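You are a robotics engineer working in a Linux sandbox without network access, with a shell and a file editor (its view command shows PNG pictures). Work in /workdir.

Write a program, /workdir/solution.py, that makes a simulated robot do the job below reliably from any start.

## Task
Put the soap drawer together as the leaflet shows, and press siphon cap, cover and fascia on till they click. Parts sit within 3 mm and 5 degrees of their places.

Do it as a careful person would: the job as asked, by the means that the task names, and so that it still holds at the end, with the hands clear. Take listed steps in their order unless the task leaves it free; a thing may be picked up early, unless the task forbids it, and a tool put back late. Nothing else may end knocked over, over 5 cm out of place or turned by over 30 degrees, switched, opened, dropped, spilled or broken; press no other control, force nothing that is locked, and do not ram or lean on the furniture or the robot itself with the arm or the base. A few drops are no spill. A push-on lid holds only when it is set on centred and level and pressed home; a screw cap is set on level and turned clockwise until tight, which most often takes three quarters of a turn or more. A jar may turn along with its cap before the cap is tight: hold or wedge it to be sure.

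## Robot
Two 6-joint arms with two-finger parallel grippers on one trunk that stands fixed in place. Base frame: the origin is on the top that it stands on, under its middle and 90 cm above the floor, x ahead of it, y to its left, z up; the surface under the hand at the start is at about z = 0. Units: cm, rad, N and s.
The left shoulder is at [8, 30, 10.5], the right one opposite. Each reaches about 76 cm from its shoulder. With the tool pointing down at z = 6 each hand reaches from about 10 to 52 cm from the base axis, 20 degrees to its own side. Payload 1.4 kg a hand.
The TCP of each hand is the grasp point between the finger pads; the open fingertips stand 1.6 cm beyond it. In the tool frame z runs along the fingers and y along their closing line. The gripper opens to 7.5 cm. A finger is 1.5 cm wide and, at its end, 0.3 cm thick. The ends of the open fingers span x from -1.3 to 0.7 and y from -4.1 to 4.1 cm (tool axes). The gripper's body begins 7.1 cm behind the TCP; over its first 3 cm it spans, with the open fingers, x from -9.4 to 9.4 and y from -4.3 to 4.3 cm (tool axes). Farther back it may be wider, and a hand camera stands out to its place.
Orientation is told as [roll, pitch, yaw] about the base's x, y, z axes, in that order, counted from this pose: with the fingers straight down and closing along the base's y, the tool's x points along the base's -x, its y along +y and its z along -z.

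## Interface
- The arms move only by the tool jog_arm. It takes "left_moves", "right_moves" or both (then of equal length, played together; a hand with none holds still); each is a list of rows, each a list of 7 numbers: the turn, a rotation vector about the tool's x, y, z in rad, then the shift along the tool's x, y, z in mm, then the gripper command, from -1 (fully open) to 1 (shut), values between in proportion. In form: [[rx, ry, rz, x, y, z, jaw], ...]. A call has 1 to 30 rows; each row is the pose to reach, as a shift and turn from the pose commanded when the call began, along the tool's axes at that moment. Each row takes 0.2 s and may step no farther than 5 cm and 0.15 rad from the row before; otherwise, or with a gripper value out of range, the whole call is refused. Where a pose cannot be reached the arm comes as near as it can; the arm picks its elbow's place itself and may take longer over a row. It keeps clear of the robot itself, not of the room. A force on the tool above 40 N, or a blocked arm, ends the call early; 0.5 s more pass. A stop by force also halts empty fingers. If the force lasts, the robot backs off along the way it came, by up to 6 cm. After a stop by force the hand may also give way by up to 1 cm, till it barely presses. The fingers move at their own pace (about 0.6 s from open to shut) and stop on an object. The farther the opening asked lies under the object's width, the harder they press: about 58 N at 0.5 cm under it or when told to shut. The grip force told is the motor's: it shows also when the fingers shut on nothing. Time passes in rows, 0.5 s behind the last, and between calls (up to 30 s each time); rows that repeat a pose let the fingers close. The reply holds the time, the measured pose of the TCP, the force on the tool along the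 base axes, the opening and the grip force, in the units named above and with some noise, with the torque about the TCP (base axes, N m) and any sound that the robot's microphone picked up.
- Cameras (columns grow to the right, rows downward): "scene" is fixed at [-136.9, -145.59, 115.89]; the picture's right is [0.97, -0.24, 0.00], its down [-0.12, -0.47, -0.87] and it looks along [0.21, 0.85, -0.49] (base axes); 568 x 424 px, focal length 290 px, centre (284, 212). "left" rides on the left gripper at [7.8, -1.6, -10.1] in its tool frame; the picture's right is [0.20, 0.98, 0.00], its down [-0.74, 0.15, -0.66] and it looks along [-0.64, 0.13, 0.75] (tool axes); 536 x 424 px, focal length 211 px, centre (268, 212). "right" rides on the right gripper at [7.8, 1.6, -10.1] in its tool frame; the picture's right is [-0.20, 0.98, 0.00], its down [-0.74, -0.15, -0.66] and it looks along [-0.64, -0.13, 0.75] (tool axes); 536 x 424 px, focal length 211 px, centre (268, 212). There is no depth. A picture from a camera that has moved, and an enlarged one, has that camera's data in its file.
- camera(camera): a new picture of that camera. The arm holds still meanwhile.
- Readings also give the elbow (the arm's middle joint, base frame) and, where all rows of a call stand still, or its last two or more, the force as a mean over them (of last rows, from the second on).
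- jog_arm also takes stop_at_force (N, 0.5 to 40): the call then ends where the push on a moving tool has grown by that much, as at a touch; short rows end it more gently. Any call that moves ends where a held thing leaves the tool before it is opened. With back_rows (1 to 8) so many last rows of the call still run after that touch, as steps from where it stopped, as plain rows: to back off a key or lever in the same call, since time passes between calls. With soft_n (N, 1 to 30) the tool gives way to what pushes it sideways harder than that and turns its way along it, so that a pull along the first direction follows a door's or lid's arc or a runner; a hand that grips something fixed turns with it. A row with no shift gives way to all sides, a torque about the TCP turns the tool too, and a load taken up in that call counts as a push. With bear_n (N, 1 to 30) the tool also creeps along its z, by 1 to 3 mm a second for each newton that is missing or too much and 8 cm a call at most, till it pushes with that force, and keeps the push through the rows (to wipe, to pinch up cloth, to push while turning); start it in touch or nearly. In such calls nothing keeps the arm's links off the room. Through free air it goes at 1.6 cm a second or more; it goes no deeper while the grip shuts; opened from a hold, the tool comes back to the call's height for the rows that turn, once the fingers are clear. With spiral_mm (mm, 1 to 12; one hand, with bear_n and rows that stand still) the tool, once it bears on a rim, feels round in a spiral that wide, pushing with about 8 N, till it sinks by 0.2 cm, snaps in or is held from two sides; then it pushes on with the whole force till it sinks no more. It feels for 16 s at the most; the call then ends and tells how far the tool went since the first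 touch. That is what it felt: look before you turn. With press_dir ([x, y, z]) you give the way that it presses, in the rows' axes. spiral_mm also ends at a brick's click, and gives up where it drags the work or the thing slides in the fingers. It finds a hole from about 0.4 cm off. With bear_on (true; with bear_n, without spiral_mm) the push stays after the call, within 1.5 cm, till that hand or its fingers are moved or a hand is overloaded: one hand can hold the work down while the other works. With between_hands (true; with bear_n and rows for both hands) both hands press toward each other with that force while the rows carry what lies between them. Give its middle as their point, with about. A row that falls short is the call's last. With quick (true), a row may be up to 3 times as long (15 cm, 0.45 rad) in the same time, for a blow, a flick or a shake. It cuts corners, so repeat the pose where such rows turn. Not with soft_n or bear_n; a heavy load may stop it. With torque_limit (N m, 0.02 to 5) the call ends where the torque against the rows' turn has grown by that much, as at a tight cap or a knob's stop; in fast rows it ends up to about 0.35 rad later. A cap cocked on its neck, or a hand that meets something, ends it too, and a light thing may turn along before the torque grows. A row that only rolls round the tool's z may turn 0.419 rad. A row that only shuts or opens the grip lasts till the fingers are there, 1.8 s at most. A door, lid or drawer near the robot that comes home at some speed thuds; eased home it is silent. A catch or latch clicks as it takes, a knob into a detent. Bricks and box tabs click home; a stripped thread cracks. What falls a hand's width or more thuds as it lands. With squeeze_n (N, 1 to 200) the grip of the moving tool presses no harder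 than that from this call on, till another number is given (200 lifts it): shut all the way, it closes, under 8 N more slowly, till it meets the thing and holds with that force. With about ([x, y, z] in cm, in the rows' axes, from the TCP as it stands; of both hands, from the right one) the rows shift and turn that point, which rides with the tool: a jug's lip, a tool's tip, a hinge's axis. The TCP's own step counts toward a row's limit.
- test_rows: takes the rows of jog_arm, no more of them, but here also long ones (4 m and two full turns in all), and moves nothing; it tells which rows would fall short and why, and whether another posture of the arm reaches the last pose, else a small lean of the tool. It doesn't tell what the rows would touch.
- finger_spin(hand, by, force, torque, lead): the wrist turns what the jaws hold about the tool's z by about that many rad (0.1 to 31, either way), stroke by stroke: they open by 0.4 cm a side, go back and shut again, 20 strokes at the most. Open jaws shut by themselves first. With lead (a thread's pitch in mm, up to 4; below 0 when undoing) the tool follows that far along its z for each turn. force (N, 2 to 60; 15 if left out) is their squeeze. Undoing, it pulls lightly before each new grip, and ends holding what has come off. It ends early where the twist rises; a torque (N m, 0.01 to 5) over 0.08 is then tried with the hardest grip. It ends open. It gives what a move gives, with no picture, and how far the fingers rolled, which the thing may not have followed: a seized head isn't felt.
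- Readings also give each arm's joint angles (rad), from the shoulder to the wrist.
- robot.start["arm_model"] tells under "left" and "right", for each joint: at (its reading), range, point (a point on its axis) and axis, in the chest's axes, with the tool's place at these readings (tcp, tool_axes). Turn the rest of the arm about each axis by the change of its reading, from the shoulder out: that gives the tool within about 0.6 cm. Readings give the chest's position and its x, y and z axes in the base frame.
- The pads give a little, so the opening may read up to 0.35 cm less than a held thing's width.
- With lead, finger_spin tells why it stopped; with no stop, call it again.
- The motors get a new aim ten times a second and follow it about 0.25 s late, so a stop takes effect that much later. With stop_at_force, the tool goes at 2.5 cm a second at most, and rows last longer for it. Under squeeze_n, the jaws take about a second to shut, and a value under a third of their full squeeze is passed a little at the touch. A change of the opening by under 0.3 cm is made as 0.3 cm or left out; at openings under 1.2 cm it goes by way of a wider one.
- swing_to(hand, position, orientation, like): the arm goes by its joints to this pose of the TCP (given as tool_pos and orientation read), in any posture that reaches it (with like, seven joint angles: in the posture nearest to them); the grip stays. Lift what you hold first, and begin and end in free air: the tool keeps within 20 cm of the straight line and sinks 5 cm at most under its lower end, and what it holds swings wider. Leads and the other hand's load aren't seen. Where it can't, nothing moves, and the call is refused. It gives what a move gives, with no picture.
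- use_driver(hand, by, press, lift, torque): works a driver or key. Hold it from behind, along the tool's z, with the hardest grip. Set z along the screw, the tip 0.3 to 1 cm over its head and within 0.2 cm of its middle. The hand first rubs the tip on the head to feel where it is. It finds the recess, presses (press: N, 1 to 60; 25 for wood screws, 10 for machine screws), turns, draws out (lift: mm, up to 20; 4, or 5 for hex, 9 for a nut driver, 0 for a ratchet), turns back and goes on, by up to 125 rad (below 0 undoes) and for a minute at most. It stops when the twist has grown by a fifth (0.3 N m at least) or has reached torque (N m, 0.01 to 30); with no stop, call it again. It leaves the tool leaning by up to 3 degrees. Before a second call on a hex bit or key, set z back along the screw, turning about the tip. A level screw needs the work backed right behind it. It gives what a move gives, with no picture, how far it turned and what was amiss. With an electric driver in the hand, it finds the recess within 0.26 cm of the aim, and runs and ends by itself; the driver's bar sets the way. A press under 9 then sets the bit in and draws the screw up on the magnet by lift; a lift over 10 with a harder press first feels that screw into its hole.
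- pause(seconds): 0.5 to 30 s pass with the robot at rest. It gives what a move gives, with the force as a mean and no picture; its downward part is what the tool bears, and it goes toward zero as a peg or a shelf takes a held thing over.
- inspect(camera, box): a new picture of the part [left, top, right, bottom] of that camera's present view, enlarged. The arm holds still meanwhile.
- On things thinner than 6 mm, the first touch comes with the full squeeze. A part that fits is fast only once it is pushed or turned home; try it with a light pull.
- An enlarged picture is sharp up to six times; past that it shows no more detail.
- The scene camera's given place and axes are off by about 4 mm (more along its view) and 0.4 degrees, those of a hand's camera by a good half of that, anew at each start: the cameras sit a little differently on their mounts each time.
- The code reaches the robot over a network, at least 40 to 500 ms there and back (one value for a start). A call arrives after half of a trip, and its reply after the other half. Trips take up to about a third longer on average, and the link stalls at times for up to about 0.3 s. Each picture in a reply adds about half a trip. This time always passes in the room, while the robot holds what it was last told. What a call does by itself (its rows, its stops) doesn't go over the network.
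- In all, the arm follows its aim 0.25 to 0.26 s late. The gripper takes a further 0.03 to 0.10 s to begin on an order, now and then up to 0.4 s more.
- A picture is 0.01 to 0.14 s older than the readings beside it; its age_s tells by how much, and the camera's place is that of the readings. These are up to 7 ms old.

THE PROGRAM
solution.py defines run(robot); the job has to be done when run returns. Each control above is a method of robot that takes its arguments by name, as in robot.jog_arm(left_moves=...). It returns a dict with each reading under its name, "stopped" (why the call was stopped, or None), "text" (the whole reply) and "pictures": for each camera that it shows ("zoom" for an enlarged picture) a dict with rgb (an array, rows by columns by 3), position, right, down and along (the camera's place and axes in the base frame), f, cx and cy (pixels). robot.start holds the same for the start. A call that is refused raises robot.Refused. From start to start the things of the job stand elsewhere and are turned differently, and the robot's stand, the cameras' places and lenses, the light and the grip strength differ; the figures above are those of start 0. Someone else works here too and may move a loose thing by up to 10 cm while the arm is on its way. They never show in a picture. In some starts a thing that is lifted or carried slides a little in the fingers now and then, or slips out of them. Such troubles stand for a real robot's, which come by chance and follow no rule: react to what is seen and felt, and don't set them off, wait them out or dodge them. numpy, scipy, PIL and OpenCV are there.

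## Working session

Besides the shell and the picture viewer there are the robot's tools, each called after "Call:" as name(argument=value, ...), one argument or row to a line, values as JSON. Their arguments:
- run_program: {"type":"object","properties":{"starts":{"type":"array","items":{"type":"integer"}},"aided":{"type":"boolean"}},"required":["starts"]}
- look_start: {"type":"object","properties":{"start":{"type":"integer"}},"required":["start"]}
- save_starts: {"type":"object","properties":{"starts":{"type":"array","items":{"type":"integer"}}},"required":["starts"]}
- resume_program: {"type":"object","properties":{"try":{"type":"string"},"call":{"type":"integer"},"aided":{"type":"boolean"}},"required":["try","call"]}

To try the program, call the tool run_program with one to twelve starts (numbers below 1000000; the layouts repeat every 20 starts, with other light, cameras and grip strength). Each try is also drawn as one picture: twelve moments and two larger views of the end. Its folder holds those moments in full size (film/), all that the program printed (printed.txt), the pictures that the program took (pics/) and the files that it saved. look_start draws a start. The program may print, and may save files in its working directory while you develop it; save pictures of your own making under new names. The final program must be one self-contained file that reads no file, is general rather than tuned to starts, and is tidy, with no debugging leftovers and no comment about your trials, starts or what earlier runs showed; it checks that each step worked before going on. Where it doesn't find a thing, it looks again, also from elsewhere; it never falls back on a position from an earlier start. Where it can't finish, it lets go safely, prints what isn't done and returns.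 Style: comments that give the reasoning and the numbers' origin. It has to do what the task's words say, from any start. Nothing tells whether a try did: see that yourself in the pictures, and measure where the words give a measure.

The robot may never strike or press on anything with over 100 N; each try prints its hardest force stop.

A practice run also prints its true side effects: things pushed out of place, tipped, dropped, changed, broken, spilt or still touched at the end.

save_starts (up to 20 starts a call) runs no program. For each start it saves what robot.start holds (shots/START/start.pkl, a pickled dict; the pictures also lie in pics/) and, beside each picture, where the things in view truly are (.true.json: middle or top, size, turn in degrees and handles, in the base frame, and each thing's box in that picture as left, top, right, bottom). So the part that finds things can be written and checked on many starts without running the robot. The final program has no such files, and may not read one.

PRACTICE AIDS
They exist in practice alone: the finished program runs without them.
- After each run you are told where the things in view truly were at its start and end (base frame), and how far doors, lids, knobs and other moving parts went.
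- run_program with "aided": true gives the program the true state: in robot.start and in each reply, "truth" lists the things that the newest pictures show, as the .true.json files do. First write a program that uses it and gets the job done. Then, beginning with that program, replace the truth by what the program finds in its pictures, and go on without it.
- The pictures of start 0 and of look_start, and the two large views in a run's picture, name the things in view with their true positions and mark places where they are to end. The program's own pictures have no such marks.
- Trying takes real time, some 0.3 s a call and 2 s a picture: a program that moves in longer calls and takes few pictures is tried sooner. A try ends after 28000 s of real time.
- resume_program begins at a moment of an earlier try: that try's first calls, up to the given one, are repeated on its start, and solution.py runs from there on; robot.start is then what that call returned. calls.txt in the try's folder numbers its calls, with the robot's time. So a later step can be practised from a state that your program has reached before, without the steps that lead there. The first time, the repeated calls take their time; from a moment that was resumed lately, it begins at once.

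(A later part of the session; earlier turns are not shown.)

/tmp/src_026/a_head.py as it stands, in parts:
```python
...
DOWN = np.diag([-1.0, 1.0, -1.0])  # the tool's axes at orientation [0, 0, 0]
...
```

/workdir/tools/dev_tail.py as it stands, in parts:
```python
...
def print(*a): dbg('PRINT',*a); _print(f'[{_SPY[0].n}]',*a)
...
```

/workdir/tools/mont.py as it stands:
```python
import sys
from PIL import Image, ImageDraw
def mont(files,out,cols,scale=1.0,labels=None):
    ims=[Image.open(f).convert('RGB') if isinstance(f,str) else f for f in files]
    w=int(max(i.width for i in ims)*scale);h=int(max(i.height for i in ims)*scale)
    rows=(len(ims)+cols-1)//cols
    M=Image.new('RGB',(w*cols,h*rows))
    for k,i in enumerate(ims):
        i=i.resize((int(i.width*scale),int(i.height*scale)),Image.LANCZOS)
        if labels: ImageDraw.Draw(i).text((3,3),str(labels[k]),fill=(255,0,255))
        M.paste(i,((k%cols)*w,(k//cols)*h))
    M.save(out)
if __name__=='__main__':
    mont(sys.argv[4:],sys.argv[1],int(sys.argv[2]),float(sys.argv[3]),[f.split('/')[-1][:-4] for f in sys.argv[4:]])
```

```bash
cd /workdir && cat src/g_job.py
```

```text
# ---------------------------------------------------------------------------------- the job

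TIP = (0.14, 0, 1.6)  # the middle of the shut fingertips' end, in the tool's frame


def clearance(part):
    """Kept around a carried part: it may slide down by the depth of the grip, and the arm sags."""
    return max(part.depth + 0.3, 2.3)


def grasp_of(part, yaw, pitch):
    """The tool's pose in the part's frame, with the lowest corner of the fingertips at the grip's height."""
    tool = pointing((0, 0, 0), yaw, pitch)
    pad = apply(tool, (-0.05, 0, 1.1))
    lowest = apply(tool, [(-0.42, 0, 1.6), (0.7, 0, 1.6)])[:, 2].min()
    tool[:3, 3] = part.grip - (pad[0], pad[1], lowest)
    return tool


@functools.lru_cache
def grasps(part):
    """The ways to hold a part, the best first. The cap is held aslant, so that the fingers fit its cell."""
    if part is CAP:
        return [grasp_of(part, 0.0, pitch) for pitch in (-0.2, -0.35, -0.5)]
    return [grasp_of(part, yaw, pitch) for pitch in (0.0, -0.15, 0.15, -0.3, 0.3, -0.45, 0.45) for yaw in (-np.pi / 2, np.pi / 2)]


def reaches(hand, at, grasp, lift, spare=0.07):
    """Whether the hand gets to a part at that pose, and lift cm over it, with its joints spare rad from their ends."""
    return all(hand.solve(raised(at, up) @ grasp)[1] > spare for up in (lift, 0))


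class Job(Scene):
    def __init__(self, robot):
        super().__init__(robot)
        self.clicked = set()
        # For further tries: a picture can mislead by a millimetre or so, the same way each time.
        self.aims = itertools.cycle(((0, 0), (-0.15, 0), (0.15, 0), (0, 0), (0, 0.15), (0, -0.15)))

    # -- planning

    def takes(self, hand, part, at, grasp):
        """Whether the hand can take the part up or set it down there."""
        # A hand that leans far is kept to the middle of the board: tall things stand around it.
        if grasp[2, 2] > -0.97 and apart(at, self.where[TUB]) > 25:
            return False
        return (reaches(hand, at, grasp, 2.5)
                and self.room(apply(at @ grasp, fingers(round(part.width + 3.0, 1)).skin), part) > 0.3)

    def fitting(self, part):
        """The (hand, grasp) pairs that can put the part in, the best first."""
        place = self.where[TUB] @ part.place
        for lift in (0.6, -2.0):  # failing all else, the part enters with the lean that the wrist has up there
            ways = [(hand, grasp) for grasp in grasps(part) for hand in self.hands if reaches(hand, place, grasp, part.entry + lift)]
            if ways:
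                return ways
        raise Trouble(f"no hand gets to the {part.name}'s place")

    def stopover(self, part, start, first, last):
        """A bare spot where one of the first (hand, grasp) pairs can set the part down and one of the last take it."""
        place = self.where[TUB] @ part.place
        spots = sorted(self.spots(part), key=lambda spot: apart(spot[0], start) + apart(spot[0], place) - 2 * min(spot[1], 7))
        for taker in last:
            for at, _ in spots:
                if self.takes(taker[0], part, at, taker[1]):
                    for hand, grasp in first:
                        if self.takes(hand, part, at, grasp):
                            return hand, grasp, at
        return None

    def plan(self, part):
        """A hand, a grasp, and where to set the part down for a new grip (None: it can go straight in)."""
        last = self.fitting(part)
        start = self.where[part]
        if part is CAP:  # it is round, so it counts as turned whichever way suits the hands
            starts = [pose(start[:3, 3], (0, 0, turn)) for turn in (0, -0.5, 0.5, -1, 1, -1.5, 1.5, -2, 2)]
            start = self.where[part] = next((at for at in starts if any(self.takes(h, part, at, g) for h, g in last)), starts[0])
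        for hand, grasp in last:
            if self.takes(hand, part, start, grasp):
                return hand, grasp, None
        first = [(hand, grasp) for grasp in grasps(part) for hand in self.hands if self.takes(hand, part, start, grasp)]
        if first:
            for _ in itertools.chain([None], self.overviews()):
                found = self.stopover(part, start, first, last)
                if found:
                    return found
        self.lost |= {TUB, part}  # worth a fresh look
        raise Trouble(f"no grasp takes the {part.name} to its place")

    # -- handling

    def pick(self, hand, part, grasp):
        hand.grip(part.width + 3.0)
        planned = self.where[part]
        hover = planned @ grasp
        self.travel(hand, raised(hover, max(4.0, 11.0 - hover[2, 3])))
        at = None
        for height in (2.6, 0.6, 0.0, None):
            if at is None or self.shown(hand, part) > 0.5:  # on the way down it may pass out of sight behind the tub
                at = self.see(hand, part)
            if at is None or apart(at, planned) > 2.5 or part is not CAP and abs(yaw_of(inv(planned) @ at)) > 0.15:
                raise Trouble(f"the {part.name} is not where it was")
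            turn = (planned if part is CAP else self.where[part])[:3, :3]
            at = pose(apply(at, part.grip) - turn @ part.grip, turn)
            if height is not None:
                hand.move(raised(at, height) @ grasp, pace=1.0)
        hand.grip(0)
        if not max(part.width - 0.45, 0.15) < hand.read("opening") < part.width + 0.3:  # the pads give up to 0.35 cm
            hand.grip(part.width + 3.0)
            raise Trouble(f"the fingers missed the {part.name}")
        held = inv(hand.tool()) @ at
        # The pads centre and square the part.
        across = held[:3, :3] @ ((0, 1, 0) if part is CAP else (1, 0, 0))
        square = pose(turn=np.cross(across, (0, np.sign(across[1]), 0)))[:3, :3] @ held[:3, :3]
        hand.part, hand.held = part, pose(apply(held, part.grip) * (1, 0, 1) - square @ part.grip, square)
        hand.taken = hand.held
        del self.where[part]
        self.lost.add(part)  # until it is seen again after the hand has let go of it
        hand.move(raised(hand.tool(), 2.4), pace=0.7)
        self.feel(hand)

    def feel(self, hand):
        """See where the part is in the hand now. Returns the enlarged picture that tells it."""
        part, guess = hand.part, inv(hand.mount) @ hand.taken
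        picture = hand.look(apply(guess, part.shape.corners), 1.0)
        # One camera tells distance poorly, so the grip counts as unchanged unless the picture speaks against it.
        steady = [0.06] * 3 + [0.015, 0.015, 0.001 if part is CAP else 0.015]
        best = self.match(hand, part, [picture], guess, steady, 0.3, about=part.grip)
        if best[1] < 0.75:
            # It may have slid between the pads by nearly the depth of the grip, but only in the pads' plane.
            free, grip = np.array((1, 0, 1, 0, 1, 0) if part is CAP else (0, 1, 1, 1, 0, 0)), pose(part.grip)
            loose = np.where(free, [0.4] * 3 + [0.03] * 3, steady)
            starts = [guess @ pose(part.depth * free[:3] * (side, side, -down))
                      for side in (0, -0.25, 0.25, -0.5, 0.5) for down in (0, 0.22, 0.44, 0.66, 0.88)]
            slid, share, _ = max((self.match(hand, part, [picture], seen, loose, 0.6, about=part.grip, strict=True)
                                  for seen in starts), key=merit)
            slid = guess @ grip @ pose(*np.split(free * twist(inv(guess @ grip) @ slid @ grip), 2)) @ inv(grip)
            other = self.match(hand, part, [picture], slid, steady, 0.3, about=part.grip)
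            # More points have to be met, too: a shape with one end beyond the picture's border fits by omission.
            if share > 0.55 and merit(other) > 1.4 * merit(best) and other[2] > 1.05 * best[2]:
                best, hand.taken = other, hand.mount @ slid
        hand.held = hand.mount @ best[0]
        return picture

    def carry(self, hand, goal):
        """Take the held part to goal (its own pose): over everything on the way, but no higher, lest it fall."""
        here, grasp, clear = hand.tool() @ hand.held, inv(hand.held), clearance(hand.part)
        load = np.r_[fingers(round(hand.part.width, 1)).skin, apply(hand.held, hand.part.shape.skin)]
        turn = turn_of(goal @ inv(here))
        count = int(max(apart(goal, here) / 1.5, np.linalg.norm(turn) / 0.15, 2))
        way = [pose(here[:3, 3] + share * (goal - here)[:3, 3], pose(turn=share * turn)[:3, :3] @ here[:3, :3])
               for share in np.linspace(0, 1, count + 1)]
        heights = []
        for at in way:
            at[2, 3] = max(min(here[2, 3], goal[2, 3]), BOARD + 2.4)  # the parts' holders are 1.2 cm high
            while at[2, 3] < 13 and self.room(apply(hand.forward(hand.leaned(at @ grasp) + hand.offsets), load)) < clear:
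                at[2, 3] += 0.5
            heights.append(at[2, 3])
        for k, at in enumerate(way):
            at[2, 3] = max(heights[max(k - 2, 0):k + 3])
        if hand.move(*(at @ grasp for at in (*way, goal)), pace=1.6)["stopped"]:
            raise Trouble(f"the {hand.part.name} met something on its way")

    def let_go(self, hand, gap):
        """Open by gap cm, the first bit slowly so that a thin part can settle, and draw the fingers off."""
        part, hand.part = hand.part, None
        at = hand.tool() @ hand.held
        for opening in (0.4, gap):
            hand.grip(part.width + opening)
        hand.move(raised(hand.tool(), 4.0), pace=1.0)
        return at

    def set_down(self, hand, spot):
        part = hand.part
        self.carry(hand, raised(spot, 2.4))
        self.feel(hand)
        hand.move(raised(spot, 1.2) @ inv(hand.held), pace=0.5)
        hand.move(raised(spot, -2.5) @ inv(hand.held), pace=0.25, stop_at_force=5)
        self.note(part, self.let_go(hand, 2.0))

    # -- putting in

    def offset(self, hand, within=np.inf):
        """The pose of the held part's place, and the part's pose in it, as seen in the same pictures."""
        tub = self.see(hand, TUB, pictures=[self.feel(hand), hand.look()])
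        part = hand.tool() @ hand.held
        if tub is None or apart(tub @ hand.part.place, part) > within:
            raise Moved("the tub is not where it was")
        return tub @ hand.part.place, inv(tub @ hand.part.place) @ part

    def approach(self, hand):
        """Bring the held part over its place; returns the place's pose."""
        part, near = hand.part, False
        place = self.where[TUB] @ part.place
        for _ in range(5):
            if not reaches(hand, place, inv(hand.held), part.entry - 2.0, spare=0.02):
                raise Trouble(f"the {part.name} needs a new grip to reach its place")
            if near:
                return place
            self.carry(hand, raised(place, RIM + clearance(part) - part.place[2, 3]))
            place, off = self.offset(hand)
            near = np.linalg.norm(off[:2, 3]) < 2.5 and abs(yaw_of(off)) < 0.15
        raise Trouble(f"the {part.name} does not get to its place")

    def lower(self, hand, place, aim):
        """Guide the held part down into its place, aim cm beside it; returns how high it comes to rest."""
        part = hand.part

        def steer(*heights, berth=0.0, square=False, **options):
            """Move to these heights in turn, then look. Returns the part's position in its place."""
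            nonlocal place
            for height in heights:
                now, goal = hand.tool() @ hand.held, place @ pose((aim[0] - berth, aim[1], height))
                # Small turns only make the wrist stick and slip, so the part is squared only when it is askew.
                if square or np.linalg.norm(turn_of(inv(goal) @ now)) > 0.025:
                    now = hand.forward(hand.leaned(goal @ inv(hand.held)) + hand.offsets) @ hand.held
                hand.move(pose(goal[:3, 3], now[:3, :3]) @ inv(hand.held), pace=0.3, **options)
            place, off = self.offset(hand, 3)
            return off[:3, 3]

        # The fascia ends 0.13 cm before the tub's front wall, so it passes that wall's rim with a wider berth.
        berth = 0.35 if part is FASCIA else 0.0
        for height in (1.4, 0.9):
            steer(part.entry + height, berth=berth, square=True)
        if berth:
            steer(part.edge + 0.9, berth=berth)
        for _ in range(5):
            off = steer(part.edge + 0.4)
            if off[2] > part.edge + 0.9:
                return off[2]
            if np.linalg.norm(off[:2] - aim) < 0.08:
                break
        # The joints stick and slip by a millimetre or two in a long move, so the edge is passed in short ones.
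        height = steer(*(part.edge - depth for depth in (-0.1, 0.15, 0.4)))[2]
        for _ in range(10):
            before, height = height, steer(height - 1.8, stop_at_force=8)[2]
            if before - height < 0.25 and height > 0.45:  # the joints' friction alone can end such a move; a short plain one tells
                height = steer(height - 0.5)[2]
            if before - height < 0.25:
                break
        return height

    def regain(self, hand):
        """Lift the held part clear and look for the tub, which may have been moved to where the hand hides it."""
        hand.move(raised(hand.tool(), max(BOARD + RIM + 3 - (hand.tool() @ hand.held)[2, 3], 0)), pace=0.5)
        here, back = hand.tool() @ hand.held, -unit(hand.eye()[:3, 2] * (1, 1, 0))
        for turn in (0, 1.3, -1.3):
            self.carry(hand, pose(8 * apply(pose(turn=(0, 0, turn)), back)) @ here)
            if self.search(hand, TUB, LEVEL) is not None:
                return
        raise Trouble("the tub is not to be seen")

    def enters(self, hand, aim):
        """Try once to put the held part in. If it rests on an edge, it is lifted clear again."""
        part, snaps = hand.part, hand.snaps
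        height = self.lower(hand, self.approach(hand), aim)
        if height < max(0.55, part.edge - 1.5) or part.button and hand.snaps > snaps:
            return True
        hand.move(raised(hand.tool(), 2.0), pace=0.5)
        if self.offset(hand)[1][2, 3] < height + 0.6:  # the tub rises with it: it is in its guides, and binds in the grip
            hand.move(raised(hand.tool(), -2.0), pace=0.5)
            return True
        hand.move(raised(hand.tool(), max(part.entry - height, 0)), pace=0.5)
        return False

    def install(self, hand):
        """Put the held part in. After three tries it gets a new grip, as it may sit askew in this one."""
        part, snaps = hand.part, hand.snaps
        for attempt in range(3):
            try:
                if self.enters(hand, next(self.aims) if attempt else (0, 0)):
                    break
            except Moved:
                self.regain(hand)
        else:
            raise Trouble(f"the {part.name} does not go in")
        self.let_go(hand, 0.6 if part is CAP else 1.5)
        if hand.snaps > snaps:
            self.clicked.add(part)
        if not self.seated(hand, part):
            raise Trouble(f"the {part.name} is not seen in its place")

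    def seated(self, hand, part):
        """Whether the hand sees the part in its place; if so, it counts as part of the tub from now on."""
        self.where[part] = self.where[TUB] @ part.place  # there it would hide some of the tub
        tub = self.see(hand, TUB)
        del self.where[part]
        if tub is None:
            return False
        guess = inv(hand.eye()) @ tub @ part.place
        picture = hand.look(apply(guess, part.shape.corners), 1.0)
        spread = [0.15, 0.15, 0.3, 0.03, 0.03, 0.03]
        fits = [self.match(hand, part, [picture], guess @ pose((0, 0, up)), spread, 0.6, strict=True) for up in (0, 0.7, 1.4)]
        # Upright edges fit at any height, so a higher fit counts only where it is clearly the better one.
        off, share = max(((inv(guess) @ seen, share) for seen, share, _ in fits), key=lambda found: found[1] - 0.1 * abs(found[0][2, 3]))
        if share < 0.18 or np.linalg.norm(off[:2, 3]) > 0.6 or off[2, 3] > (2.0 if part.button else 0.6):
            return False
        self.home[part] = part.place @ pose((*off[:2, 3], 0), (0, 0, yaw_of(off)))
        self.lost.discard(part)
        return True

    def press(self, part):
        """Press the part with the shut fingertips till it clicks. In the grip it would bind."""
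        def over(tub, turn, height):
            return pose(apply(tub @ part.place, part.button) + (0, 0, height) - turn @ TIP, turn)

        tub = self.where[TUB]
        ways = [(hand, over(tub, (tub @ grasp)[:3, :3], 3.0)) for hand, grasp in self.fitting(part)]
        hand, target = min(ways, key=lambda way: np.linalg.norm(twist(inv(way[0].tool()) @ way[1]) * np.repeat([1, 8], 3)))
        hand.grip(0)
        self.travel(hand, target)
        for height in (2.0, 1.2):
            tub = self.see(hand, TUB)
            if tub is None or apart(over(tub, target[:3, :3], 0), target) > 2.5:
                raise Trouble("the tub is not where it was")
            hand.move(over(tub, hand.tool()[:3, :3], height), pace=0.6)
        snaps = hand.snaps
        # The arm gives about 1 cm for 7 N, so a press aims far down; a light touch first tells that the part is there.
        if hand.move(raised(hand.tool(), -2.6), pace=0.25, stop_at_force=4)["stopped"]:
            for force in (18, 26, 33):
                if hand.snaps == snaps:
                    hand.move(raised(hand.tool(), -7.0), pace=0.35, stop_at_force=force)
        hand.move(raised(hand.tool(), 5.0), pace=1.0)
        if hand.snaps == snaps:
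            del self.home[part]
            self.lost.add(part)
            raise Trouble(f"the {part.name} did not click")
        self.clicked.add(part)

    # -- the whole

    def done(self, part):
        return part in self.home and (part in self.clicked or not part.button)

    def step(self, part):
        """The next thing that the part needs, going by what is known now."""
        if TUB in self.lost:
            self.survey([TUB])
        elif part in self.lost:
            self.find(part)
        elif part in self.home:
            self.press(part)
        else:
            hand, grasp, spot = self.plan(part)
            self.pick(hand, part, grasp)
            if spot is None:
                self.install(hand)
            else:
                self.set_down(hand, spot)

    def find(self, part):
        """Look for a part that is lost: first where it belongs, then all around."""
        if part not in self.where:
            hand, grasp = self.fitting(part)[0]
            self.travel(hand, raised(self.where[TUB] @ part.place @ grasp, 4.0))
            if self.seated(hand, part):
                return
        self.survey([part])
        if part in self.lost:
            raise Trouble(f"the {part.name} is nowhere to be seen")

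    def free_hands(self):
        """Set down whatever a hand still holds, on the nearest bare spot."""
        for hand in self.hands:
            if hand.part:
                part, here, grasp = hand.part, hand.tool() @ hand.held, inv(hand.held)
                spots = sorted(self.spots(part), key=lambda spot: apart(spot[0], here) - 2 * min(spot[1], 7))
                spot = next((at for at, _ in spots if self.takes(hand, part, at, grasp)), None)
                if spot is None:
                    raise Trouble(f"there is no room to set the {part.name} down")
                self.set_down(hand, spot)

    def assemble(self, part):
        for _ in range(12):
            try:
                self.free_hands()
                self.step(part)
            except Trouble as trouble:
                print(f"Mishap: {trouble}.")
            if self.done(part):
                return
        raise Trouble(f"the {part.name} can't be fitted")


def run(robot):
    job = Job(robot)
    try:
        for hand in job.hands:  # straight back first: the hands start close beside other things
            hand.move(pointing((min(hand.tool()[0, 3], 26), hand.tool()[1, 3], 15)))
        for hand in job.hands:
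            job.calibrate(hand)
        job.survey(PARTS)
        for part in PARTS:
            job.assemble(part)
    except Trouble as trouble:
        print(f"Stopped: {trouble}.")
    for last in (job.free_hands, job.make_way):
        try:
            last()
        except Trouble as trouble:
            print(f"Mishap: {trouble}.")
    left = [part.name for part in PARTS if not job.done(part)]
    print("Not done: " + ", ".join(left) + "." if left else "The drawer is together; cap, cover and fascia have clicked.")
```

```bash
cd /workdir && cat src/f_job.py src/c_parts.py
```

```text
# ---------------------------------------------------------------------------------- the scene

# How well a pose is known before a picture is fitted: deviations along and about the thing's axes.
RESTING = [2.0, 2.0, 0.15, 0.015, 0.015, 0.3]  # a part on the board; calibration leaves about a degree
LEVEL = [2.0, 2.0, 0.4, 0.025, 0.025, 0.3]  # the tub's outline tells more than the calibration does
UNSURE = [3.0, 3.0, 2.0, 0.08, 0.08, 0.3]  # the same before calibration
TRAVEL = 14.0  # at this height the fingertips pass 3 cm over the finished drawer
CELL = 0.3  # of the map of bare board
GROUND = np.stack(np.mgrid[0:60:CELL, -50:70:CELL, BOARD:BOARD + 1], axis=-1)[:, :, 0]


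def pointing(point, yaw=0.0, pitch=0.0):
    """Tool pose: fingers down, turned by yaw; a pitch below 0 points them away from the camera."""
    return pose(point, Rotation.from_euler("yz", (pitch, yaw)).as_matrix() @ DOWN)


def apart(a, b):
    """The level distance between two poses."""
    return np.linalg.norm((a - b)[:2, 3])


class Scene:
    """What is known of where things are, and the looking that it takes."""

    def __init__(self, robot):
        readings = dict(robot.start)
        self.hands = [Hand(robot, side, readings) for side in ("left", "right")]
        self.where = {}  # last seen poses of the tub and the loose parts
        self.home = {}  # poses, in the tub, of the parts that are in place
        self.lost = set(PARTS)  # what has to be looked for
        self.bare = np.zeros(GROUND.shape[:2], bool)

    def things(self, *skip):
        inside = {part: self.where[TUB] @ at for part, at in self.home.items()} if TUB in self.where else {}
        return {thing: at for thing, at in {**self.where, **inside}.items() if thing not in skip}

    def room(self, points, *skip):
        """The least gap between these points and the known things."""
        return min((thing.shape.gap(apply(inv(at), points)) for thing, at in self.things(*skip).items()), default=np.inf)

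    # -- finding a thing from where a hand stands

    def hiding(self, hand, *skip):
        """(shape, pose in the hand's camera) of all that may hide something."""
        others = [hand.gripper()] + [(thing.shape, inv(hand.eye()) @ at) for thing, at in self.things(*skip).items()]
        if hand.part and hand.part not in skip:
            others.append((hand.part.shape, inv(hand.mount) @ hand.held))
        return others

    def shown(self, hand, thing):
        """The share of a thing that nothing hides from the hand's camera."""
        points = apply(inv(hand.eye()) @ self.where[thing], thing.shape.skin)
        free = np.min([shape.entry(at, unit(points)).min(1) for shape, at in self.hiding(hand, thing)], axis=0)
        return np.mean(free > np.linalg.norm(points, axis=1))

    def match(self, hand, thing, pictures, seen, spread, slack, **options):
        """Fit a thing to a hand's pictures; the tub counts with the parts that are in it."""
        members = thing.alone + (list(self.home.items()) if thing is TUB else [])
        return fit(pictures, members, seen, spread, slack, self.hiding(hand, *dict(members)), **options)

    def note(self, thing, at):
        self.where[thing] = upright(at)
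        self.lost.discard(thing)
        return at

    def track(self, hand, thing, spread, pictures=None):
        """The thing's pose, if it is about where it was; else None."""
        eye = hand.eye()
        guess = inv(eye) @ self.where[thing]
        pictures = pictures or [hand.look(apply(guess, thing.shape.corners), 1.2)]
        best = (guess, 0, 0)
        for slack in (0.7, 2.0):  # the two hands' frames differ by about a centimetre
            best = max(best, self.match(hand, thing, pictures, guess, spread, slack), key=merit)
            if best[1] > 0.7:
                break
        # Deep shade can hide two edges in three; a fit that is one lane of the tub off can meet nearly half.
        if best[1] < (0.25 if apart(eye @ best[0], self.where[thing]) < 0.4 else 0.55) or best[2] < 40:
            return None
        return self.note(thing, eye @ best[0])

    def search(self, hand, thing, spread, picture=None):
        """The thing's pose, if it is anywhere in view; else None."""
        picture, eye = picture or hand.look(), hand.eye()
        if thing is TUB:
            guesses = tub_guesses(picture, eye, np.radians([-6, -3, 0, 3, 6]) if spread is UNSURE else [0])
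        else:
            guesses = part_guesses(picture, eye, thing, self.hiding(hand, thing))
        fits = [self.match(hand, thing, [picture], seen, spread, 1.0) for seen in guesses]
        for seen, share, count in sorted(fits, key=merit, reverse=True)[:2]:
            least = 0.3 if thing in self.where and apart(eye @ seen, self.where[thing]) < 1.5 else 0.55
            if share > least - 0.1:
                picture = hand.look(apply(seen, thing.shape.corners), 0.8)
                seen, share, count = self.match(hand, thing, [picture], seen, spread, 0.5)
                whole = len(thing.shape.outline(seen, picture, inner=thing is TUB)[0])
                if share > least and count > max(60, 0.3 * whole):
                    return self.note(thing, eye @ seen)
        self.lost.add(thing)
        return None

    def see(self, hand, thing, spread=None, pictures=None):
        spread = spread or (LEVEL if thing is TUB else RESTING)
        at = self.track(hand, thing, spread, pictures) if thing in self.where else None
        return self.search(hand, thing, spread) if at is None else at

    # -- getting about with an empty hand

    def travel(self, hand, target):
        """Up, across and down; the other hand gets out of the way first."""
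        self.make_way(hand)
        self.cross(hand, target)

    def cross(self, hand, target):
        here = hand.tool()
        top = max(TRAVEL, min(here[2, 3], target[2, 3]))
        way = [raised(at, top - at[2, 3]) for at in (here, target) if at[2, 3] < top - 0.5 and apart(here, target) > 1]
        if hand.move(*way, target, pace=3.0)["stopped"]:
            raise Trouble(f"the {hand.side} hand met something on its way")

    def make_way(self, hand=None):
        """All hands but this one wait before their shoulders, 26 cm or more to the side of the tub."""
        for other in self.hands:
            shoulder, tub = other.points[0, 1], self.where.get(TUB, np.eye(4))[1, 3]
            rest = pointing((26, max(shoulder, tub + 26 * np.sign(shoulder), key=abs), 15.5))
            if other is not hand and np.linalg.norm((other.tool() - rest)[:3, 3]) > 3:
                self.cross(other, rest)

    # -- looking around

    def lookouts(self, hand):
        """Poses from which a hand overlooks its side of the board."""
        inward = -np.sign(hand.points[0, 1])
        for azimuth, yaw in ((0.7, 0.2), (0.0, 0.0), (0.7, 0.9), (-0.6, -0.3), (1.0, 0.5), (0.2, 1.2), (0.2, -1.0)):
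            point = hand.points[0, :2] + 21 * np.array([np.cos(azimuth), inward * np.sin(azimuth)])
            yield pointing((*point, 16.5), inward * yaw)

    def tub_views(self, hand):
        """Poses from which a hand sees the tub, in postures that differ as much as the arm allows."""
        inward = -np.sign(hand.points[0, 1])
        for near, far in (((33, 0.0, 14), (42, 1.0, 16)), ((30, 1.5, 15), (44, 0.5, 14)),
                          ((24, 1.2, 14), (39, 1.5, 14)), ((36, 0.8, 13), (31, 1.05, 16))):
            towards = self.where[TUB][:2, 3] - hand.points[0, :2]
            reach, yaw, height = far if np.linalg.norm(towards) > 40 else near
            towards = unit(towards - 5 * np.array([np.cos(yaw), inward * np.sin(yaw)]))
            # The leaflet stands right behind the tub, so the hand goes no farther than the tub's middle.
            reach = min(reach, (self.where[TUB][0, 3] + 2 - hand.points[0, 0]) / towards[0])
            yield pointing((*(hand.points[0, :2] + reach * towards), height), inward * yaw)

    def calibrate(self, hand):
        """Find the tub, and look at it from several postures."""
        tips = hand.find_fingertips()
        for lookout in itertools.chain(self.tub_views(hand) if TUB in self.where else (), self.lookouts(hand)):
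            self.travel(hand, lookout)
            tips = tips or hand.find_fingertips()
            tub = self.search(hand, TUB, UNSURE)
            if tub is not None:
                break
        else:
            raise Trouble("the tub is nowhere to be seen")
        groups = [[]]
        for turn in range(10):
            if tub is not None:
                view = (hand.joints(), hand.read_pose(), inv(hand.eye()) @ tub)
                groups[-1].append(view)
                if hand.calibrate(groups) > 8 and len(groups[-1]) > 1:  # the tub has been moved meanwhile
                    groups.append([groups[-1].pop()])
                    hand.calibrate(groups)
                self.where[TUB] = upright(hand.eye() @ view[2])
            if sum(len(views) - 1 for views in groups) >= 4:
                break
            self.travel(hand, list(self.tub_views(hand))[turn % 4])
            tub = self.see(hand, TUB, UNSURE)

    def overviews(self):
        """Go from lookout to lookout; at each, note the bare board and yield the hand and its picture."""
        for lookouts in zip(*map(self.lookouts, self.hands)):
            for hand, lookout in zip(self.hands, lookouts):
                self.travel(hand, lookout)
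                picture, points = hand.look(), apply(inv(hand.eye()), GROUND)
                green = cv2.remap(picture.cue("green"), np.float32(picture.project(points)), None, cv2.INTER_LINEAR) > 0.3
                # Views agree to about a centimetre, so 1.5 cm around anything else does not count as bare.
                self.bare |= cv2.erode(np.uint8(green & (np.linalg.norm(points, axis=2) < 45)),
                                       cv2.getStructuringElement(cv2.MORPH_ELLIPSE, (11, 11))) > 0
                yield hand, picture

    def survey(self, things):
        """Look around until these things are found."""
        for hand, picture in self.overviews():
            for thing in things:
                if thing in self.lost:
                    self.search(hand, thing, LEVEL if thing is TUB else RESTING, picture)
            if self.lost.isdisjoint(things):
                return

    def spots(self, part):
        """Poses on bare board, well clear of the other things, where the part can be set down."""
        bare = self.bare.copy()
        if part in self.where:  # what the part hides now will be bare then
            own = apply(inv(self.where[part]), GROUND)[..., :2]
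            bare |= ((own > part.shape.low[:2] - 3) & (own < part.shape.high[:2] + 3)).all(2)
        foot = np.mgrid[part.shape.low[0]:part.shape.high[0]:CELL, part.shape.low[1]:part.shape.high[1]:CELL, 0:1].reshape(3, -1).T
        tub = self.where[TUB]
        for x, y, turn in itertools.product(np.arange(14, tub[0, 3] + 4, 2), np.arange(-24, 54, 2), (0, -0.4, 0.4, -0.8, 0.8)):
            at = pose((x, y, BOARD), (0, 0, turn))
            cells = ((apply(at, foot) - GROUND[0, 0]) / CELL).round().astype(int)
            if bare[cells[:, 0], cells[:, 1]].all():
                gap = self.room(apply(at, part.shape.skin), part)
                if gap > 2.2:
                    yield at, gap

# ---------------------------------------------------------------------------------- the kit
# Sizes were measured by fitting these shapes to enlarged pictures from several sides. Each thing's
# frame lies under its middle, on what it stands on; x runs from the drawer's front to its back.

BOARD = 0.9  # height of the project board's top
RIM = 6.4  # the tub's rim and its floor, over the board
FLOOR = 1.3


class Thing:
    """place: its frame in the tub's when it is home; edge: the height over that at which it meets its guides.

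    entry: the height at which it first comes close to the tub, if that is sooner.
    grip: where the middle of the fingertips' end belongs; width: what the fingers hold there.
    button: where a part that clicks is pressed. slab: it is mostly seen edge on, where a shaded face
    may hide its true outline, so the edges between its faces count too.
    """

    def __init__(self, name, colour, pieces, place=(0, 0, 0), edge=0.0, entry=None, grip=(0, 0, 0), width=0.0, button=None, slab=False):
        self.name, self.colour, self.shape, self.slab = name, colour, Shape(pieces), slab
        self.place, self.edge, self.entry = pose(place), edge, entry or edge
        self.grip, self.width, self.button = np.array(grip), width, button
        self.depth = self.shape.high[2] - grip[2]  # of the grip
        self.alone = [(self, np.eye(4))]


def peg(x, y, top):
    return drum(x, y, [(0.41, FLOOR), (0.41, top - 0.15), (0.26, top)])


TUB = Thing("tub", "white", [
    box(-11.2, 11.14, -7.5, 7.5, 0.9, FLOOR, 0.12),  # floor and front ledge
    *(box(-8.81, 11.14, y - 0.15, y + 0.15, 0.9, RIM, 0.12) for y in (-7.35, -2.85, 1.45, 7.35)),
    *(box(x - 0.15, x + 0.15, -7.5, 7.5, 0.9, RIM, 0.12) for x in (-8.66, 10.99)),
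    box(2.87, 3.17, -2.85, 1.45, 0.9, RIM, 0.12),  # back wall of the softener cell
    peg(0.5, -0.7, 4.8), peg(-10.04, 5.0, 4.9), peg(-10.04, -5.0, 4.9)])  # siphon tube, fascia pins
CAP = Thing("siphon cap", "blue", [drum(0, 0, [(0.8, 0), (0.85, 0.05), (0.85, 3.73), (0.74, 3.9)])],
            place=(0.5, -0.7, 1.5), edge=3.3, grip=(0, 0, 2.7), width=1.7, button=(0, 0, 3.9))
COVER = Thing("softener cover", "blue", [
    box(-6, -5, -2.3, 2.3, 0.6, 0.9), box(-0.6, 6, -2.3, 2.3, 0.6, 0.9),  # the plate around its window
    box(-6, 6, 1.3, 2.3, 0.6, 0.9), box(-6, 6, -2.3, -1.3, 0.6, 0.9),
    box(-5.6, 5.6, 1.5, 1.9, 0, 0.7), box(-5.6, 5.6, -1.9, -1.5, 0, 0.7),  # rails
    box(3.15, 3.65, -1.4, 1.4, 0.7, 2.6, 0.15)],  # tab
    place=(-2.82, -0.7, RIM - 0.6), edge=0.6, grip=(3.4, 0, 1.2), width=0.5, button=(0.6, 0, 0.9))
GATE = Thing("liquid gate", "mint", [
    (np.r_[box(-0.25, 0.25, -2.7, 2.7, 0.15, 4.8)[0], box(-0.16, 0.16, -2.61, 2.61, 0, 1)[0]], 0.0),
    box(-0.25, 0.25, -1.28, 1.28, 4.6, 6.75, 0.15)],
    place=(5.12, 4.4, FLOOR), edge=5.1, grip=(0, 0, 5.3), width=0.5, slab=True)
INSERT = Thing("bleach insert", "yellow", [
    (np.r_[ring(3.41, 1.91, 0.38, 0.125, 0.125), ring(3.5, 2.0, 0.38, 4.25, 0.125)], 0.125),
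    box(-0.2, 0.2, -1.37, 1.37, 4.2, 6.55, 0.1)],
    place=(-4.9, -5.1, FLOOR), edge=5.1, grip=(0, 0, 5.1), width=0.4)
FASCIA = Thing("drawer fascia", "black", [box(-1.1, 1.1, -8.5, 8.5, 0, 7.4, 0.3)],
               place=(-10.04, 0, FLOOR), edge=3.6, entry=5.1, grip=(0, 0, 4.0), width=2.2, button=(0, 0, 7.4), slab=True)
PARTS = (CAP, COVER, GATE, INSERT, FASCIA)
```

```bash
cd /workdir && cat runs/026_start86/printed.txt; echo ----; cat runs/026_start86/calls.txt | cut -c1-160 | tail -n 260 | head -n 120; ls runs | tail -n 30
```

```text
Mishap: the drawer fascia does not go in.
Mishap: the drawer fascia does not go in.
Mishap: the drawer fascia is not where it was.
Mishap: the drawer fascia is not where it was.
The drawer is together; cap, cover and fascia have clicked.
----
327 364.9 s camera
328 366.6 s jog_arm
329 366.7 s inspect
330 366.9 s camera
331 368.3 s jog_arm
332 369.3 s jog_arm
333 370.3 s jog_arm
334 370.4 s inspect
335 370.5 s camera
336 372.1 s jog_arm
337 372.2 s inspect
338 372.4 s camera
339 373.8 s jog_arm
340 373.9 s inspect
341 374.1 s camera
342 376.2 s jog_arm
343 376.2 s inspect
344 376.4 s camera
345 378.2 s jog_arm
346 380.4 s jog_arm
347 380.5 s inspect
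348 381.4 s camera
349 384.3 s jog_arm
350 384.4 s inspect
351 384.5 s camera
352 386.1 s jog_arm
353 386.2 s inspect
354 386.4 s camera
355 388.4 s jog_arm
356 388.5 s inspect
357 388.7 s camera
358 390.4 s jog_arm
359 390.6 s inspect
360 390.7 s camera
361 391.9 s jog_arm
362 392.0 s inspect
363 392.2 s camera
364 393.6 s jog_arm
365 394.6 s jog_arm
366 395.6 s jog_arm
367 395.7 s inspect
368 395.9 s camera
369 397.4 s jog_arm
370 397.5 s inspect
371 397.7 s camera
372 399.1 s jog_arm
373 399.2 s inspect
374 399.4 s camera
375 401.4 s jog_arm
376 401.4 s inspect
377 401.6 s camera
378 403.6 s jog_arm
379 410.4 s jog_arm
380 410.4 s inspect
381 412.1 s jog_arm
382 413.2 s jog_arm
383 414.4 s jog_arm
384 415.7 s jog_arm
385 417.5 s jog_arm
386 418.8 s jog_arm
387 420.2 s jog_arm
388 420.3 s inspect
389 421.9 s jog_arm
390 421.9 s inspect
391 423.5 s jog_arm
392 423.6 s inspect
393 424.8 s jog_arm
394 424.9 s inspect
395 426.2 s jog_arm
396 427.8 s jog_arm
397 427.9 s inspect
398 433.9 s jog_arm
399 434.0 s inspect
400 434.7 s camera
401 437.6 s jog_arm
402 437.6 s inspect
403 438.5 s camera
404 440.1 s jog_arm
405 440.2 s inspect
406 441.0 s camera
407 443.2 s jog_arm
408 443.3 s inspect
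409 444.2 s camera
410 446.0 s jog_arm
411 446.1 s inspect
412 447.0 s camera
413 448.6 s jog_arm
414 449.6 s jog_arm
415 450.8 s jog_arm
416 450.9 s inspect
417 451.8 s camera
418 453.6 s jog_arm
419 453.6 s inspect
420 454.5 s camera
421 456.3 s jog_arm
422 456.4 s inspect
423 457.2 s camera
424 459.4 s jog_arm
425 459.5 s inspect
426 460.3 s camera
427 462.2 s jog_arm
428 464.3 s jog_arm
429 464.4 s inspect
430 465.1 s camera
431 467.7 s jog_arm
432 467.8 s inspect
433 468.6 s camera
434 470.4 s jog_arm
435 470.5 s inspect
436 471.4 s camera
437 473.6 s jog_arm
438 473.7 s inspect
439 474.5 s camera
440 476.4 s jog_arm
441 476.4 s inspect
442 477.2 s camera
443 478.5 s jog_arm
444 478.6 s inspect
445 479.4 s camera
446 480.7 s jog_arm
022_start59
023_start26
023_start3
023_start7
023_start9
024_start26
024_start3
024_start9
025_start61
025_start62
025_start63
025_start64
025_start65
025_start66
025_start67
025_start68
025_start69
025_start70
026_start81
026_start82
026_start83
026_start84
026_start85
026_start86
026_start87
026_start88
026_start89
026_start90
027_start87
028_start87
```

```bash
cd /workdir && cat tools/full.py; ls runs/026_start86; ls runs/026_start86/pics | wc -l; ls runs/026_start86/pics | grep png | sed -n '150,330p' | tr '\n' ' '; cat tools/dev_tail.py
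```

```text
"""full.py RUN cols scale lo hi [kind]: montage of a run's own pictures (turned upright)"""
import sys,glob; sys.path.insert(0,'/workdir/tools')
from mont import mont
from PIL import Image
run,cols,sc,lo,hi=sys.argv[1],int(sys.argv[2]),float(sys.argv[3]),int(sys.argv[4]),int(sys.argv[5])
kinds=sys.argv[6:] or ['left','right']
fs=[f for f in sorted(glob.glob(f'/workdir/runs/{run}/pics/*.png')) if lo<=int(f.split('/')[-1][:3])<=hi and f[:-4].split('_')[-1] in kinds]
mont([Image.open(f).convert('RGB').rotate(180) for f in fs],'/workdir/view/a.png',cols,sc,[f.split('/')[-1][:-4] for f in fs]); print(len(fs))
calls.txt
film
film.png
pics
printed.txt
solution.py
618
334_left.png 336_zoom.png 337_left.png 341_zoom.png 342_left.png 344_zoom.png 345_left.png 347_zoom.png 348_left.png 351_zoom.png 352_left.png 355_zoom.png 356_left.png 358_zoom.png 359_left.png 361_zoom.png 362_left.png 364_zoom.png 365_left.png 367_zoom.png 368_left.png 372_zoom.png 373_left.png 376_zoom.png 377_left.png 379_zoom.png 380_left.png 382_zoom.png 383_left.png 386_zoom.png 387_left.png 389_zoom.png 390_left.png 392_zoom.png 393_left.png 395_zoom.png 396_left.png 398_zoom.png 399_left.png 402_zoom.png 403_left.png 407_zoom.png 408_left.png 410_zoom.png 411_left.png 413_zoom.png 414_left.png 416_zoom.png 417_left.png 420_zoom.png 429_zoom.png 431_zoom.png 433_zoom.png 435_zoom.png 438_zoom.png 440_zoom.png 441_left.png 444_zoom.png 445_left.png 447_zoom.png 448_left.png 450_zoom.png 451_left.png 453_zoom.png 454_left.png 458_zoom.png 459_left.png 461_zoom.png 462_left.png 464_zoom.png 465_left.png 467_zoom.png 468_left.png 472_zoom.png 473_left.png 475_zoom.png 476_left.png 478_zoom.png 479_left.png 481_zoom.png 482_left.png 484_zoom.png 485_left.png 487_zoom.png 488_left.png 492_zoom.png 493_left.png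 495_zoom.png 496_left.png 499_zoom.png 500_left.png 502_zoom.png 503_left.png 506_zoom.png 507_left.png 509_zoom.png 510_left.png 512_zoom.png 513_left.png 515_zoom.png 516_left.png 518_zoom.png 519_left.png 523_zoom.png 524_left.png 527_zoom.png 528_left.png 530_zoom.png 531_left.png 533_zoom.png 534_left.png 537_zoom.png 545_zoom.png 548_zoom.png 550_zoom.png 551_left.png 552_zoom.png 554_left.png 555_zoom.png 558_zoom.png 560_zoom.png 561_left.png 562_zoom.png 564_left.png 565_zoom.png 569_zoom.png 571_zoom.png 572_left.png 573_zoom.png 575_zoom.png 577_zoom.png 580_zoom.png 582_zoom.png 583_left.png 585_zoom.png 586_left.png 588_zoom.png 589_left.png 591_zoom.png 592_left.png 594_zoom.png 595_left.png 597_zoom.png 598_left.png 603_zoom.png 604_left.png 606_zoom.png 607_left.png 609_zoom.png 610_left.png 612_zoom.png 613_left.png 615_zoom.png 616_left.png 618_zoom.png 619_left.png 623_zoom.png 624_zoom.png 627_zoom.png 629_zoom.png 
# ======== development only ========
import pickle as _pk, traceback as _tb
_LOG=[]
np.set_printoptions(precision=2,suppress=True,linewidth=170)
class _Spy:
    def __init__(s,r): s._r=r; s.start=r.start; s.Refused=r.Refused; s.n=0; s.truth=r.start.get('truth'); s.last=r.start
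    def __getattr__(s,name):
        f=getattr(s._r,name)
        def g(**k):
            r=f(**k); s.n+=1
            if 'truth' in r and r['truth']: s.truth=r['truth']
            if 'left_tool_pos' in r: s.last=r
            for c,p in r.get('pictures',{}).items():
                p['id']=s.n
                _LOG.append(('pic',s.n,k.get('camera'),{a:(b if a!='rgb' else cv2.imencode('.jpg',b,[1,97,cv2.IMWRITE_JPEG_SAMPLING_FACTOR,cv2.IMWRITE_JPEG_SAMPLING_FACTOR_444])[1]) for a,b in p.items()},{a:b for a,b in s.last.items() if a.startswith(('left_','right_'))},r.get('truth')))
            if name not in ('camera','inspect'):
                extra=[l for l in r['text'].split('\n') if not l.startswith(('left_','right_','time_s','chest','left joints','right joints','truth'))]
                _LOG.append(('call',s.n,name,k,{a:b for a,b in r.items() if a not in('pictures','truth')}))
                if extra: dbg('  !',name,{a:b for a,b in k.items() if 'moves' not in a},' | '.join(extra)[:400])
            return r
        return g
_SPY=[None]
_DBG=[]
def dbg(*a): _DBG.append(f'[{_SPY[0].n}] '+' '.join(str(x) for x in a))
_P0=Picture.__init__
def _pinit(s,d,g=None):
    _P0(s,d,g); s.id=d.get('id'); _LOG.append(('gain',s.id,g))
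Picture.__init__=_pinit
_fit=fit
def _nm(sh): return next((t.name for t in (TUB,*PARTS) if t.shape is sh),None) or sh.pieces
def fit(pictures,members,seen,spread,slack,others=(),about=None,strict=False):
    out=_fit(pictures,members,seen,spread,slack,others,about,strict); prior=strict
    shape=members[0][0].shape; name=members[0][0].name
    _LOG.append(('fit',[p.id for p in pictures],name,[(_nm(t.shape),a) for t,a in members],seen,spread,slack,[(_nm(o),a) for o,a in others],prior,out,None,about))
    d=twist(inv(seen@pose(shape.middle))@out[0]@pose(shape.middle))
    dbg('    fit',name,[p.id for p in pictures],f'f={pictures[-1].f:.0f} slack {slack} share {out[1]:.2f} n {out[2]} moved mm',10*d[:3],'deg',np.degrees(d[3:]))
    return out
_look=Hand.look
def _lk(s,*a,**k):
    p=_look(s,*a,**k); _LOG.append(('eye',p.id,s.eye(),s.mount.copy(),s.offsets.copy())); return p
Hand.look=_lk
def true(thing):
    for t in _SPY[0].truth or ():
        if thing.name in t['name']: return f"{t['centre']} y{(t['yaw']+90+180)%360-180:.0f} t{t['tilt']}"
def _wrap(name,after):
    f=getattr(Job,name)
    def g(s,*a,**k):
        pre=[h.taken for h in s.hands]
        out=f(s,*a,**k); after(s,out,pre,*a); return out
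    setattr(Job,name,g)
_ST=dict(slid=0,lower=0,stage=0)
def _a(s,out,pre,hand):
    slid=hand.taken is not pre[s.hands.index(hand)]; _ST['slid']+=slid
    if slid: dbg('SLID',hand.part.name,twist(inv(pre[s.hands.index(hand)]@pose(hand.part.grip))@hand.taken@pose(hand.part.grip)),'true',true(hand.part),'est',apply(hand.tool()@hand.held,hand.part.shape.middle))
_wrap('feel',_a)
_wrap('offset',lambda s,o,pre,hand,*a: dbg('OFF',hand.part.name,'mm',o[1][:3,3]*10,'deg',np.degrees(turn_of(o[1])),'F',hand.read('contact_force'),'true',true(hand.part),true(TUB)))
_wrap('plan',lambda s,o,pre,part: dbg('PLAN',part.name,o[0].side,twist(o[1]),None if o[2] is None else twist(o[2]),'from',twist(s.where[part])))
_wrap('pick',lambda s,o,pre,hand,part,grasp: dbg('GRIP',part.name,hand.read('opening'),'held vs plan',twist(grasp@hand.held),true(part)))
_wrap('lower',lambda s,o,pre,hand,*a: (dbg('LOWERED',hand.part.name,round(o,2)),_ST.__setitem__('lower',_ST['lower']+1)))
_wrap('set_down',lambda s,o,pre,*a: _ST.__setitem__('stage',_ST['stage']+1))
_wrap('seated',lambda s,o,pre,hand,part: dbg('SEAT',part.name,o,twist(inv(part.place)@s.home[part]) if o else '',true(part),true(TUB)))
_wrap('calibrate',lambda s,o,pre,h: dbg('CAL',h.side,np.degrees(h.offsets),twist(s.where[TUB])))
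_print=print
def print(*a): dbg('PRINT',*a); _print(f'[{_SPY[0].n}]',*a)
_run=run
def run(robot):
    _SPY[0]=_Spy(robot)
    try: _run(_SPY[0]); _print(_ST)
    except Exception: print(_tb.format_exc()[-900:]); dbg(_tb.format_exc())
    finally:
        _pk.dump((robot.start,_LOG),open('log.pkl','wb')); open('dbg.txt','w').write('\n'.join(_DBG)+'\n')
```

```bash
cd /workdir && python3 tools/full.py 026_start86 4 0.7 350 378 left
```

```text
8
```

View /workdir/view/a.png

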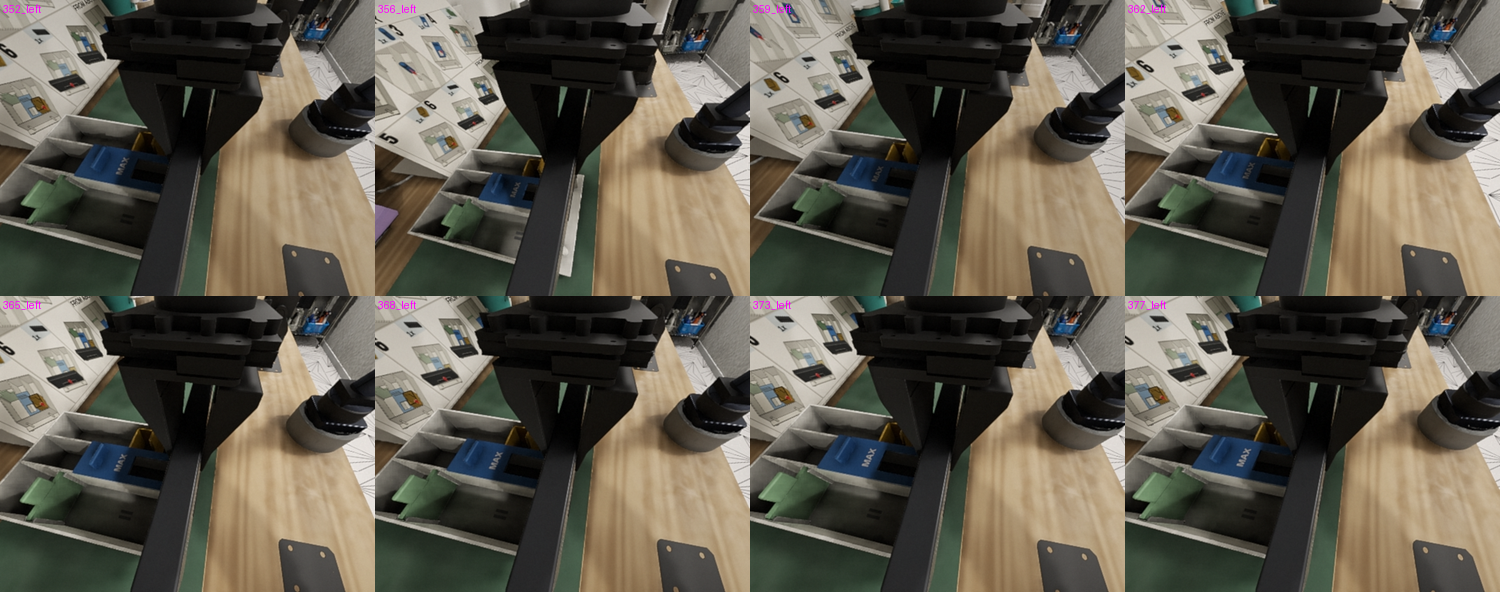

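```bash
cd /workdir && cat build.sh && cat > /tmp/probe.py <<'EOF'
def run(robot):
    np.set_printoptions(precision=2,suppress=True,linewidth=170)
    import PIL.Image
    r=robot.swing_to(hand="left",position=[30,6,22],orientation=[0,-0.8,-1.15])
    print(r['left_tool_pos'],r['left_orientation'])
    def snap(k):
        c=robot.camera(camera="left")
        z=robot.inspect(camera="left",box=[134,130,402,342])
        for t in (c.get('truth') or [])+(z.get('truth') or []):
            if 'steamer' in t['name'] : print(k,t['name'],t['centre'],t['yaw']); break
    snap(0)
    for k in range(6):
        s=robot.pause(seconds=0.5)
        R=Rotation.from_euler("xyz",s['right_orientation']).as_matrix()@DOWN
        d=R.T@np.array([-0.74,1.34,1.6 if k<3 else 0.0])*10
        r=robot.jog_arm(right_moves=[[0,0,0,*(d/2),1],[0,0,0,*d,1],[0,0,0,*d,1]])
        print(r['right_tool_pos'],r['right_contact_force'])
        snap(k+1)
EOF
cat src/a_head.py /tmp/probe.py > solution.py
```

```text
#!/bin/bash
# usage: build.sh [experiment.py] ; final: build.sh final
cd /workdir
if [ "$1" = final ]; then cat src/[a-z]_*.py > solution.py
else cat src/[a-z]_*.py $1 tools/dev_tail.py > solution.py; fi
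python3 -m py_compile solution.py
```

Call:
resume_program(
  try="026_start87",
  call=121,
  aided=true,
)

```text
start 87: the program ran to its end; ended at 157 s after 27 calls; force stops 0; side effects: sd cover is still touched; picture: runs/029_start87/film.png
truly, at the start (base frame, cm): soap drawer tub middle [34.3, 16.0, 4.1], turned -90.0 degrees; liquid gate middle [30.5, 36.0, 4.3], turned -90.0 degrees; bleach insert middle [36.5, -15.0, 4.2], turned -90.0 degrees; siphon cap middle [40.5, 33.0, 2.9], turned -90.0 degrees; softener cover middle [34.5, -22.5, 2.2], turned -90.0 degrees; drawer fascia middle [36.5, 47.5, 4.6], turned -90.0 degrees; green project board middle [34.5, 16.0, 1.1], turned -90.0 degrees; steamer switch middle [55.0, -30.7, 5.6], turned to -0.0 degrees (shut 0.0, open 50.0); garment steamer middle [52.2, -40.4, 11.8], turned -90.0 degrees; steamer lid middle [55.0, -36.7, 15.5], turned to -0.0 degrees (shut 0.0, open 95.0); iron heat dial middle [62.5, 33.5, 7.9], turned to 0.0 degrees (shut 0.0, open 270.0); leaflet middle [59.0, -7.8, 13.7], turned -90.0 degrees; iron middle [62.5, 35.0, 7.6], turned -90.0 degrees; lint roller middle [27.0, -40.0, 2.6], turned -85.0 degrees; steam button middle [55.0, -45.2, 15.2], slid to -0.0 (shut 0.0, open 0.3); starch spray bottle middle [48.9, 66.0, 11.6], turned -170.0 degrees
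truly, at the end (base frame, cm): soap drawer tub middle [34.3, 16.0, 4.1], turned -90.0 degrees; liquid gate middle [30.5, 36.0, 4.3], turned -90.0 degrees; bleach insert middle [36.5, -15.0, 4.2], turned -90.0 degrees; softener cover middle [36.1, -15.8, 9.0], turned -91.0 degrees; drawer fascia middle [36.5, 47.5, 4.6], turned -90.0 degrees; leaflet middle [59.0, -7.8, 13.7], turned -90.0 degrees; green project board middle [34.5, 16.0, 1.1], turned -90.0 degrees; garment steamer middle [52.1, -40.4, 11.8], turned -90.0 degrees; steamer lid middle [55.0, -36.7, 15.5], turned to -0.0 degrees (shut 0.0, open 95.0); lint roller middle [27.0, -40.0, 2.6], turned -85.0 degrees
truly, parts that move: steamer switch turns from 0 (shut) to 50 (open) degrees: -0 at the start, -0 to -0 on the way, -0 at the end; steamer lid turns from 0 (shut) to 95 (open) degrees: -0 at the start, -0 to -0 on the way, -0 at the end; iron heat dial turns from 0 (shut) to 270 (open) degrees: 0 at the start, 0 to 0 on the way, 0 at the end; steam button slides from 0 (shut) to 3 (open) mm: -0 at the start, -0 to -0 on the way, -0 at the end; starch trigger turns from 0 (shut) to 20 (open) degrees: -0 at the start, -0 to -0 on the way, -0 at the end
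[29.99, 5.97, 21.9] [-0.009, -0.796, -1.145]
0 garment steamer [52.1, -40.4, 11.8] -90.0
[42.74, -22.13, 6.99] [-0.3, -0.1, -0.8]
1 garment steamer [52.1, -40.4, 11.8] -90.0
[42.08, -20.83, 8.59] [0.3, 0.2, -0.4]
2 garment steamer [52.1, -40.4, 11.8] -90.0
[41.39, -19.52, 10.2] [0.6, -0.5, -0.1]
3 garment steamer [52.1, -40.4, 11.8] -90.0
[40.6, -18.11, 10.32] [1.9, 0.6, 0.4]
4 garment steamer [52.1, -40.4, 11.8] -90.0
[39.79, -16.76, 10.32] [3.6, -0.1, 2.0]
5 garment steamer [52.1, -40.4, 11.8] -90.0
[39.09, -15.53, 10.39] [1.6, 0.1, 0.8]
6 garment steamer [52.1, -40.4, 11.8] -90.0
```

```bash
cd /workdir && ls runs/029_start87/pics | grep png | tail -n 20 | tr '\n' ' '; cat runs/029_start87/calls.txt | tail -n 32 | head -n 8; python3 tools/full.py 029_start87 3 0.9 0 999 zoom
```

```text
145_zoom.png 147_left.png 148_zoom.png 151_left.png 152_zoom.png 155_left.png 156_zoom.png 160_left.png 161_zoom.png 164_left.png 165_zoom.png 168_left.png 169_zoom.png 173_left.png 174_zoom.png 117 136.5 s jog_arm
118 136.6 s inspect
119 137.9 s jog_arm
120 139.5 s jog_arm
121 139.6 s inspect
122 141.1 s swing_to
123 141.2 s camera
124 141.4 s inspect
8
```

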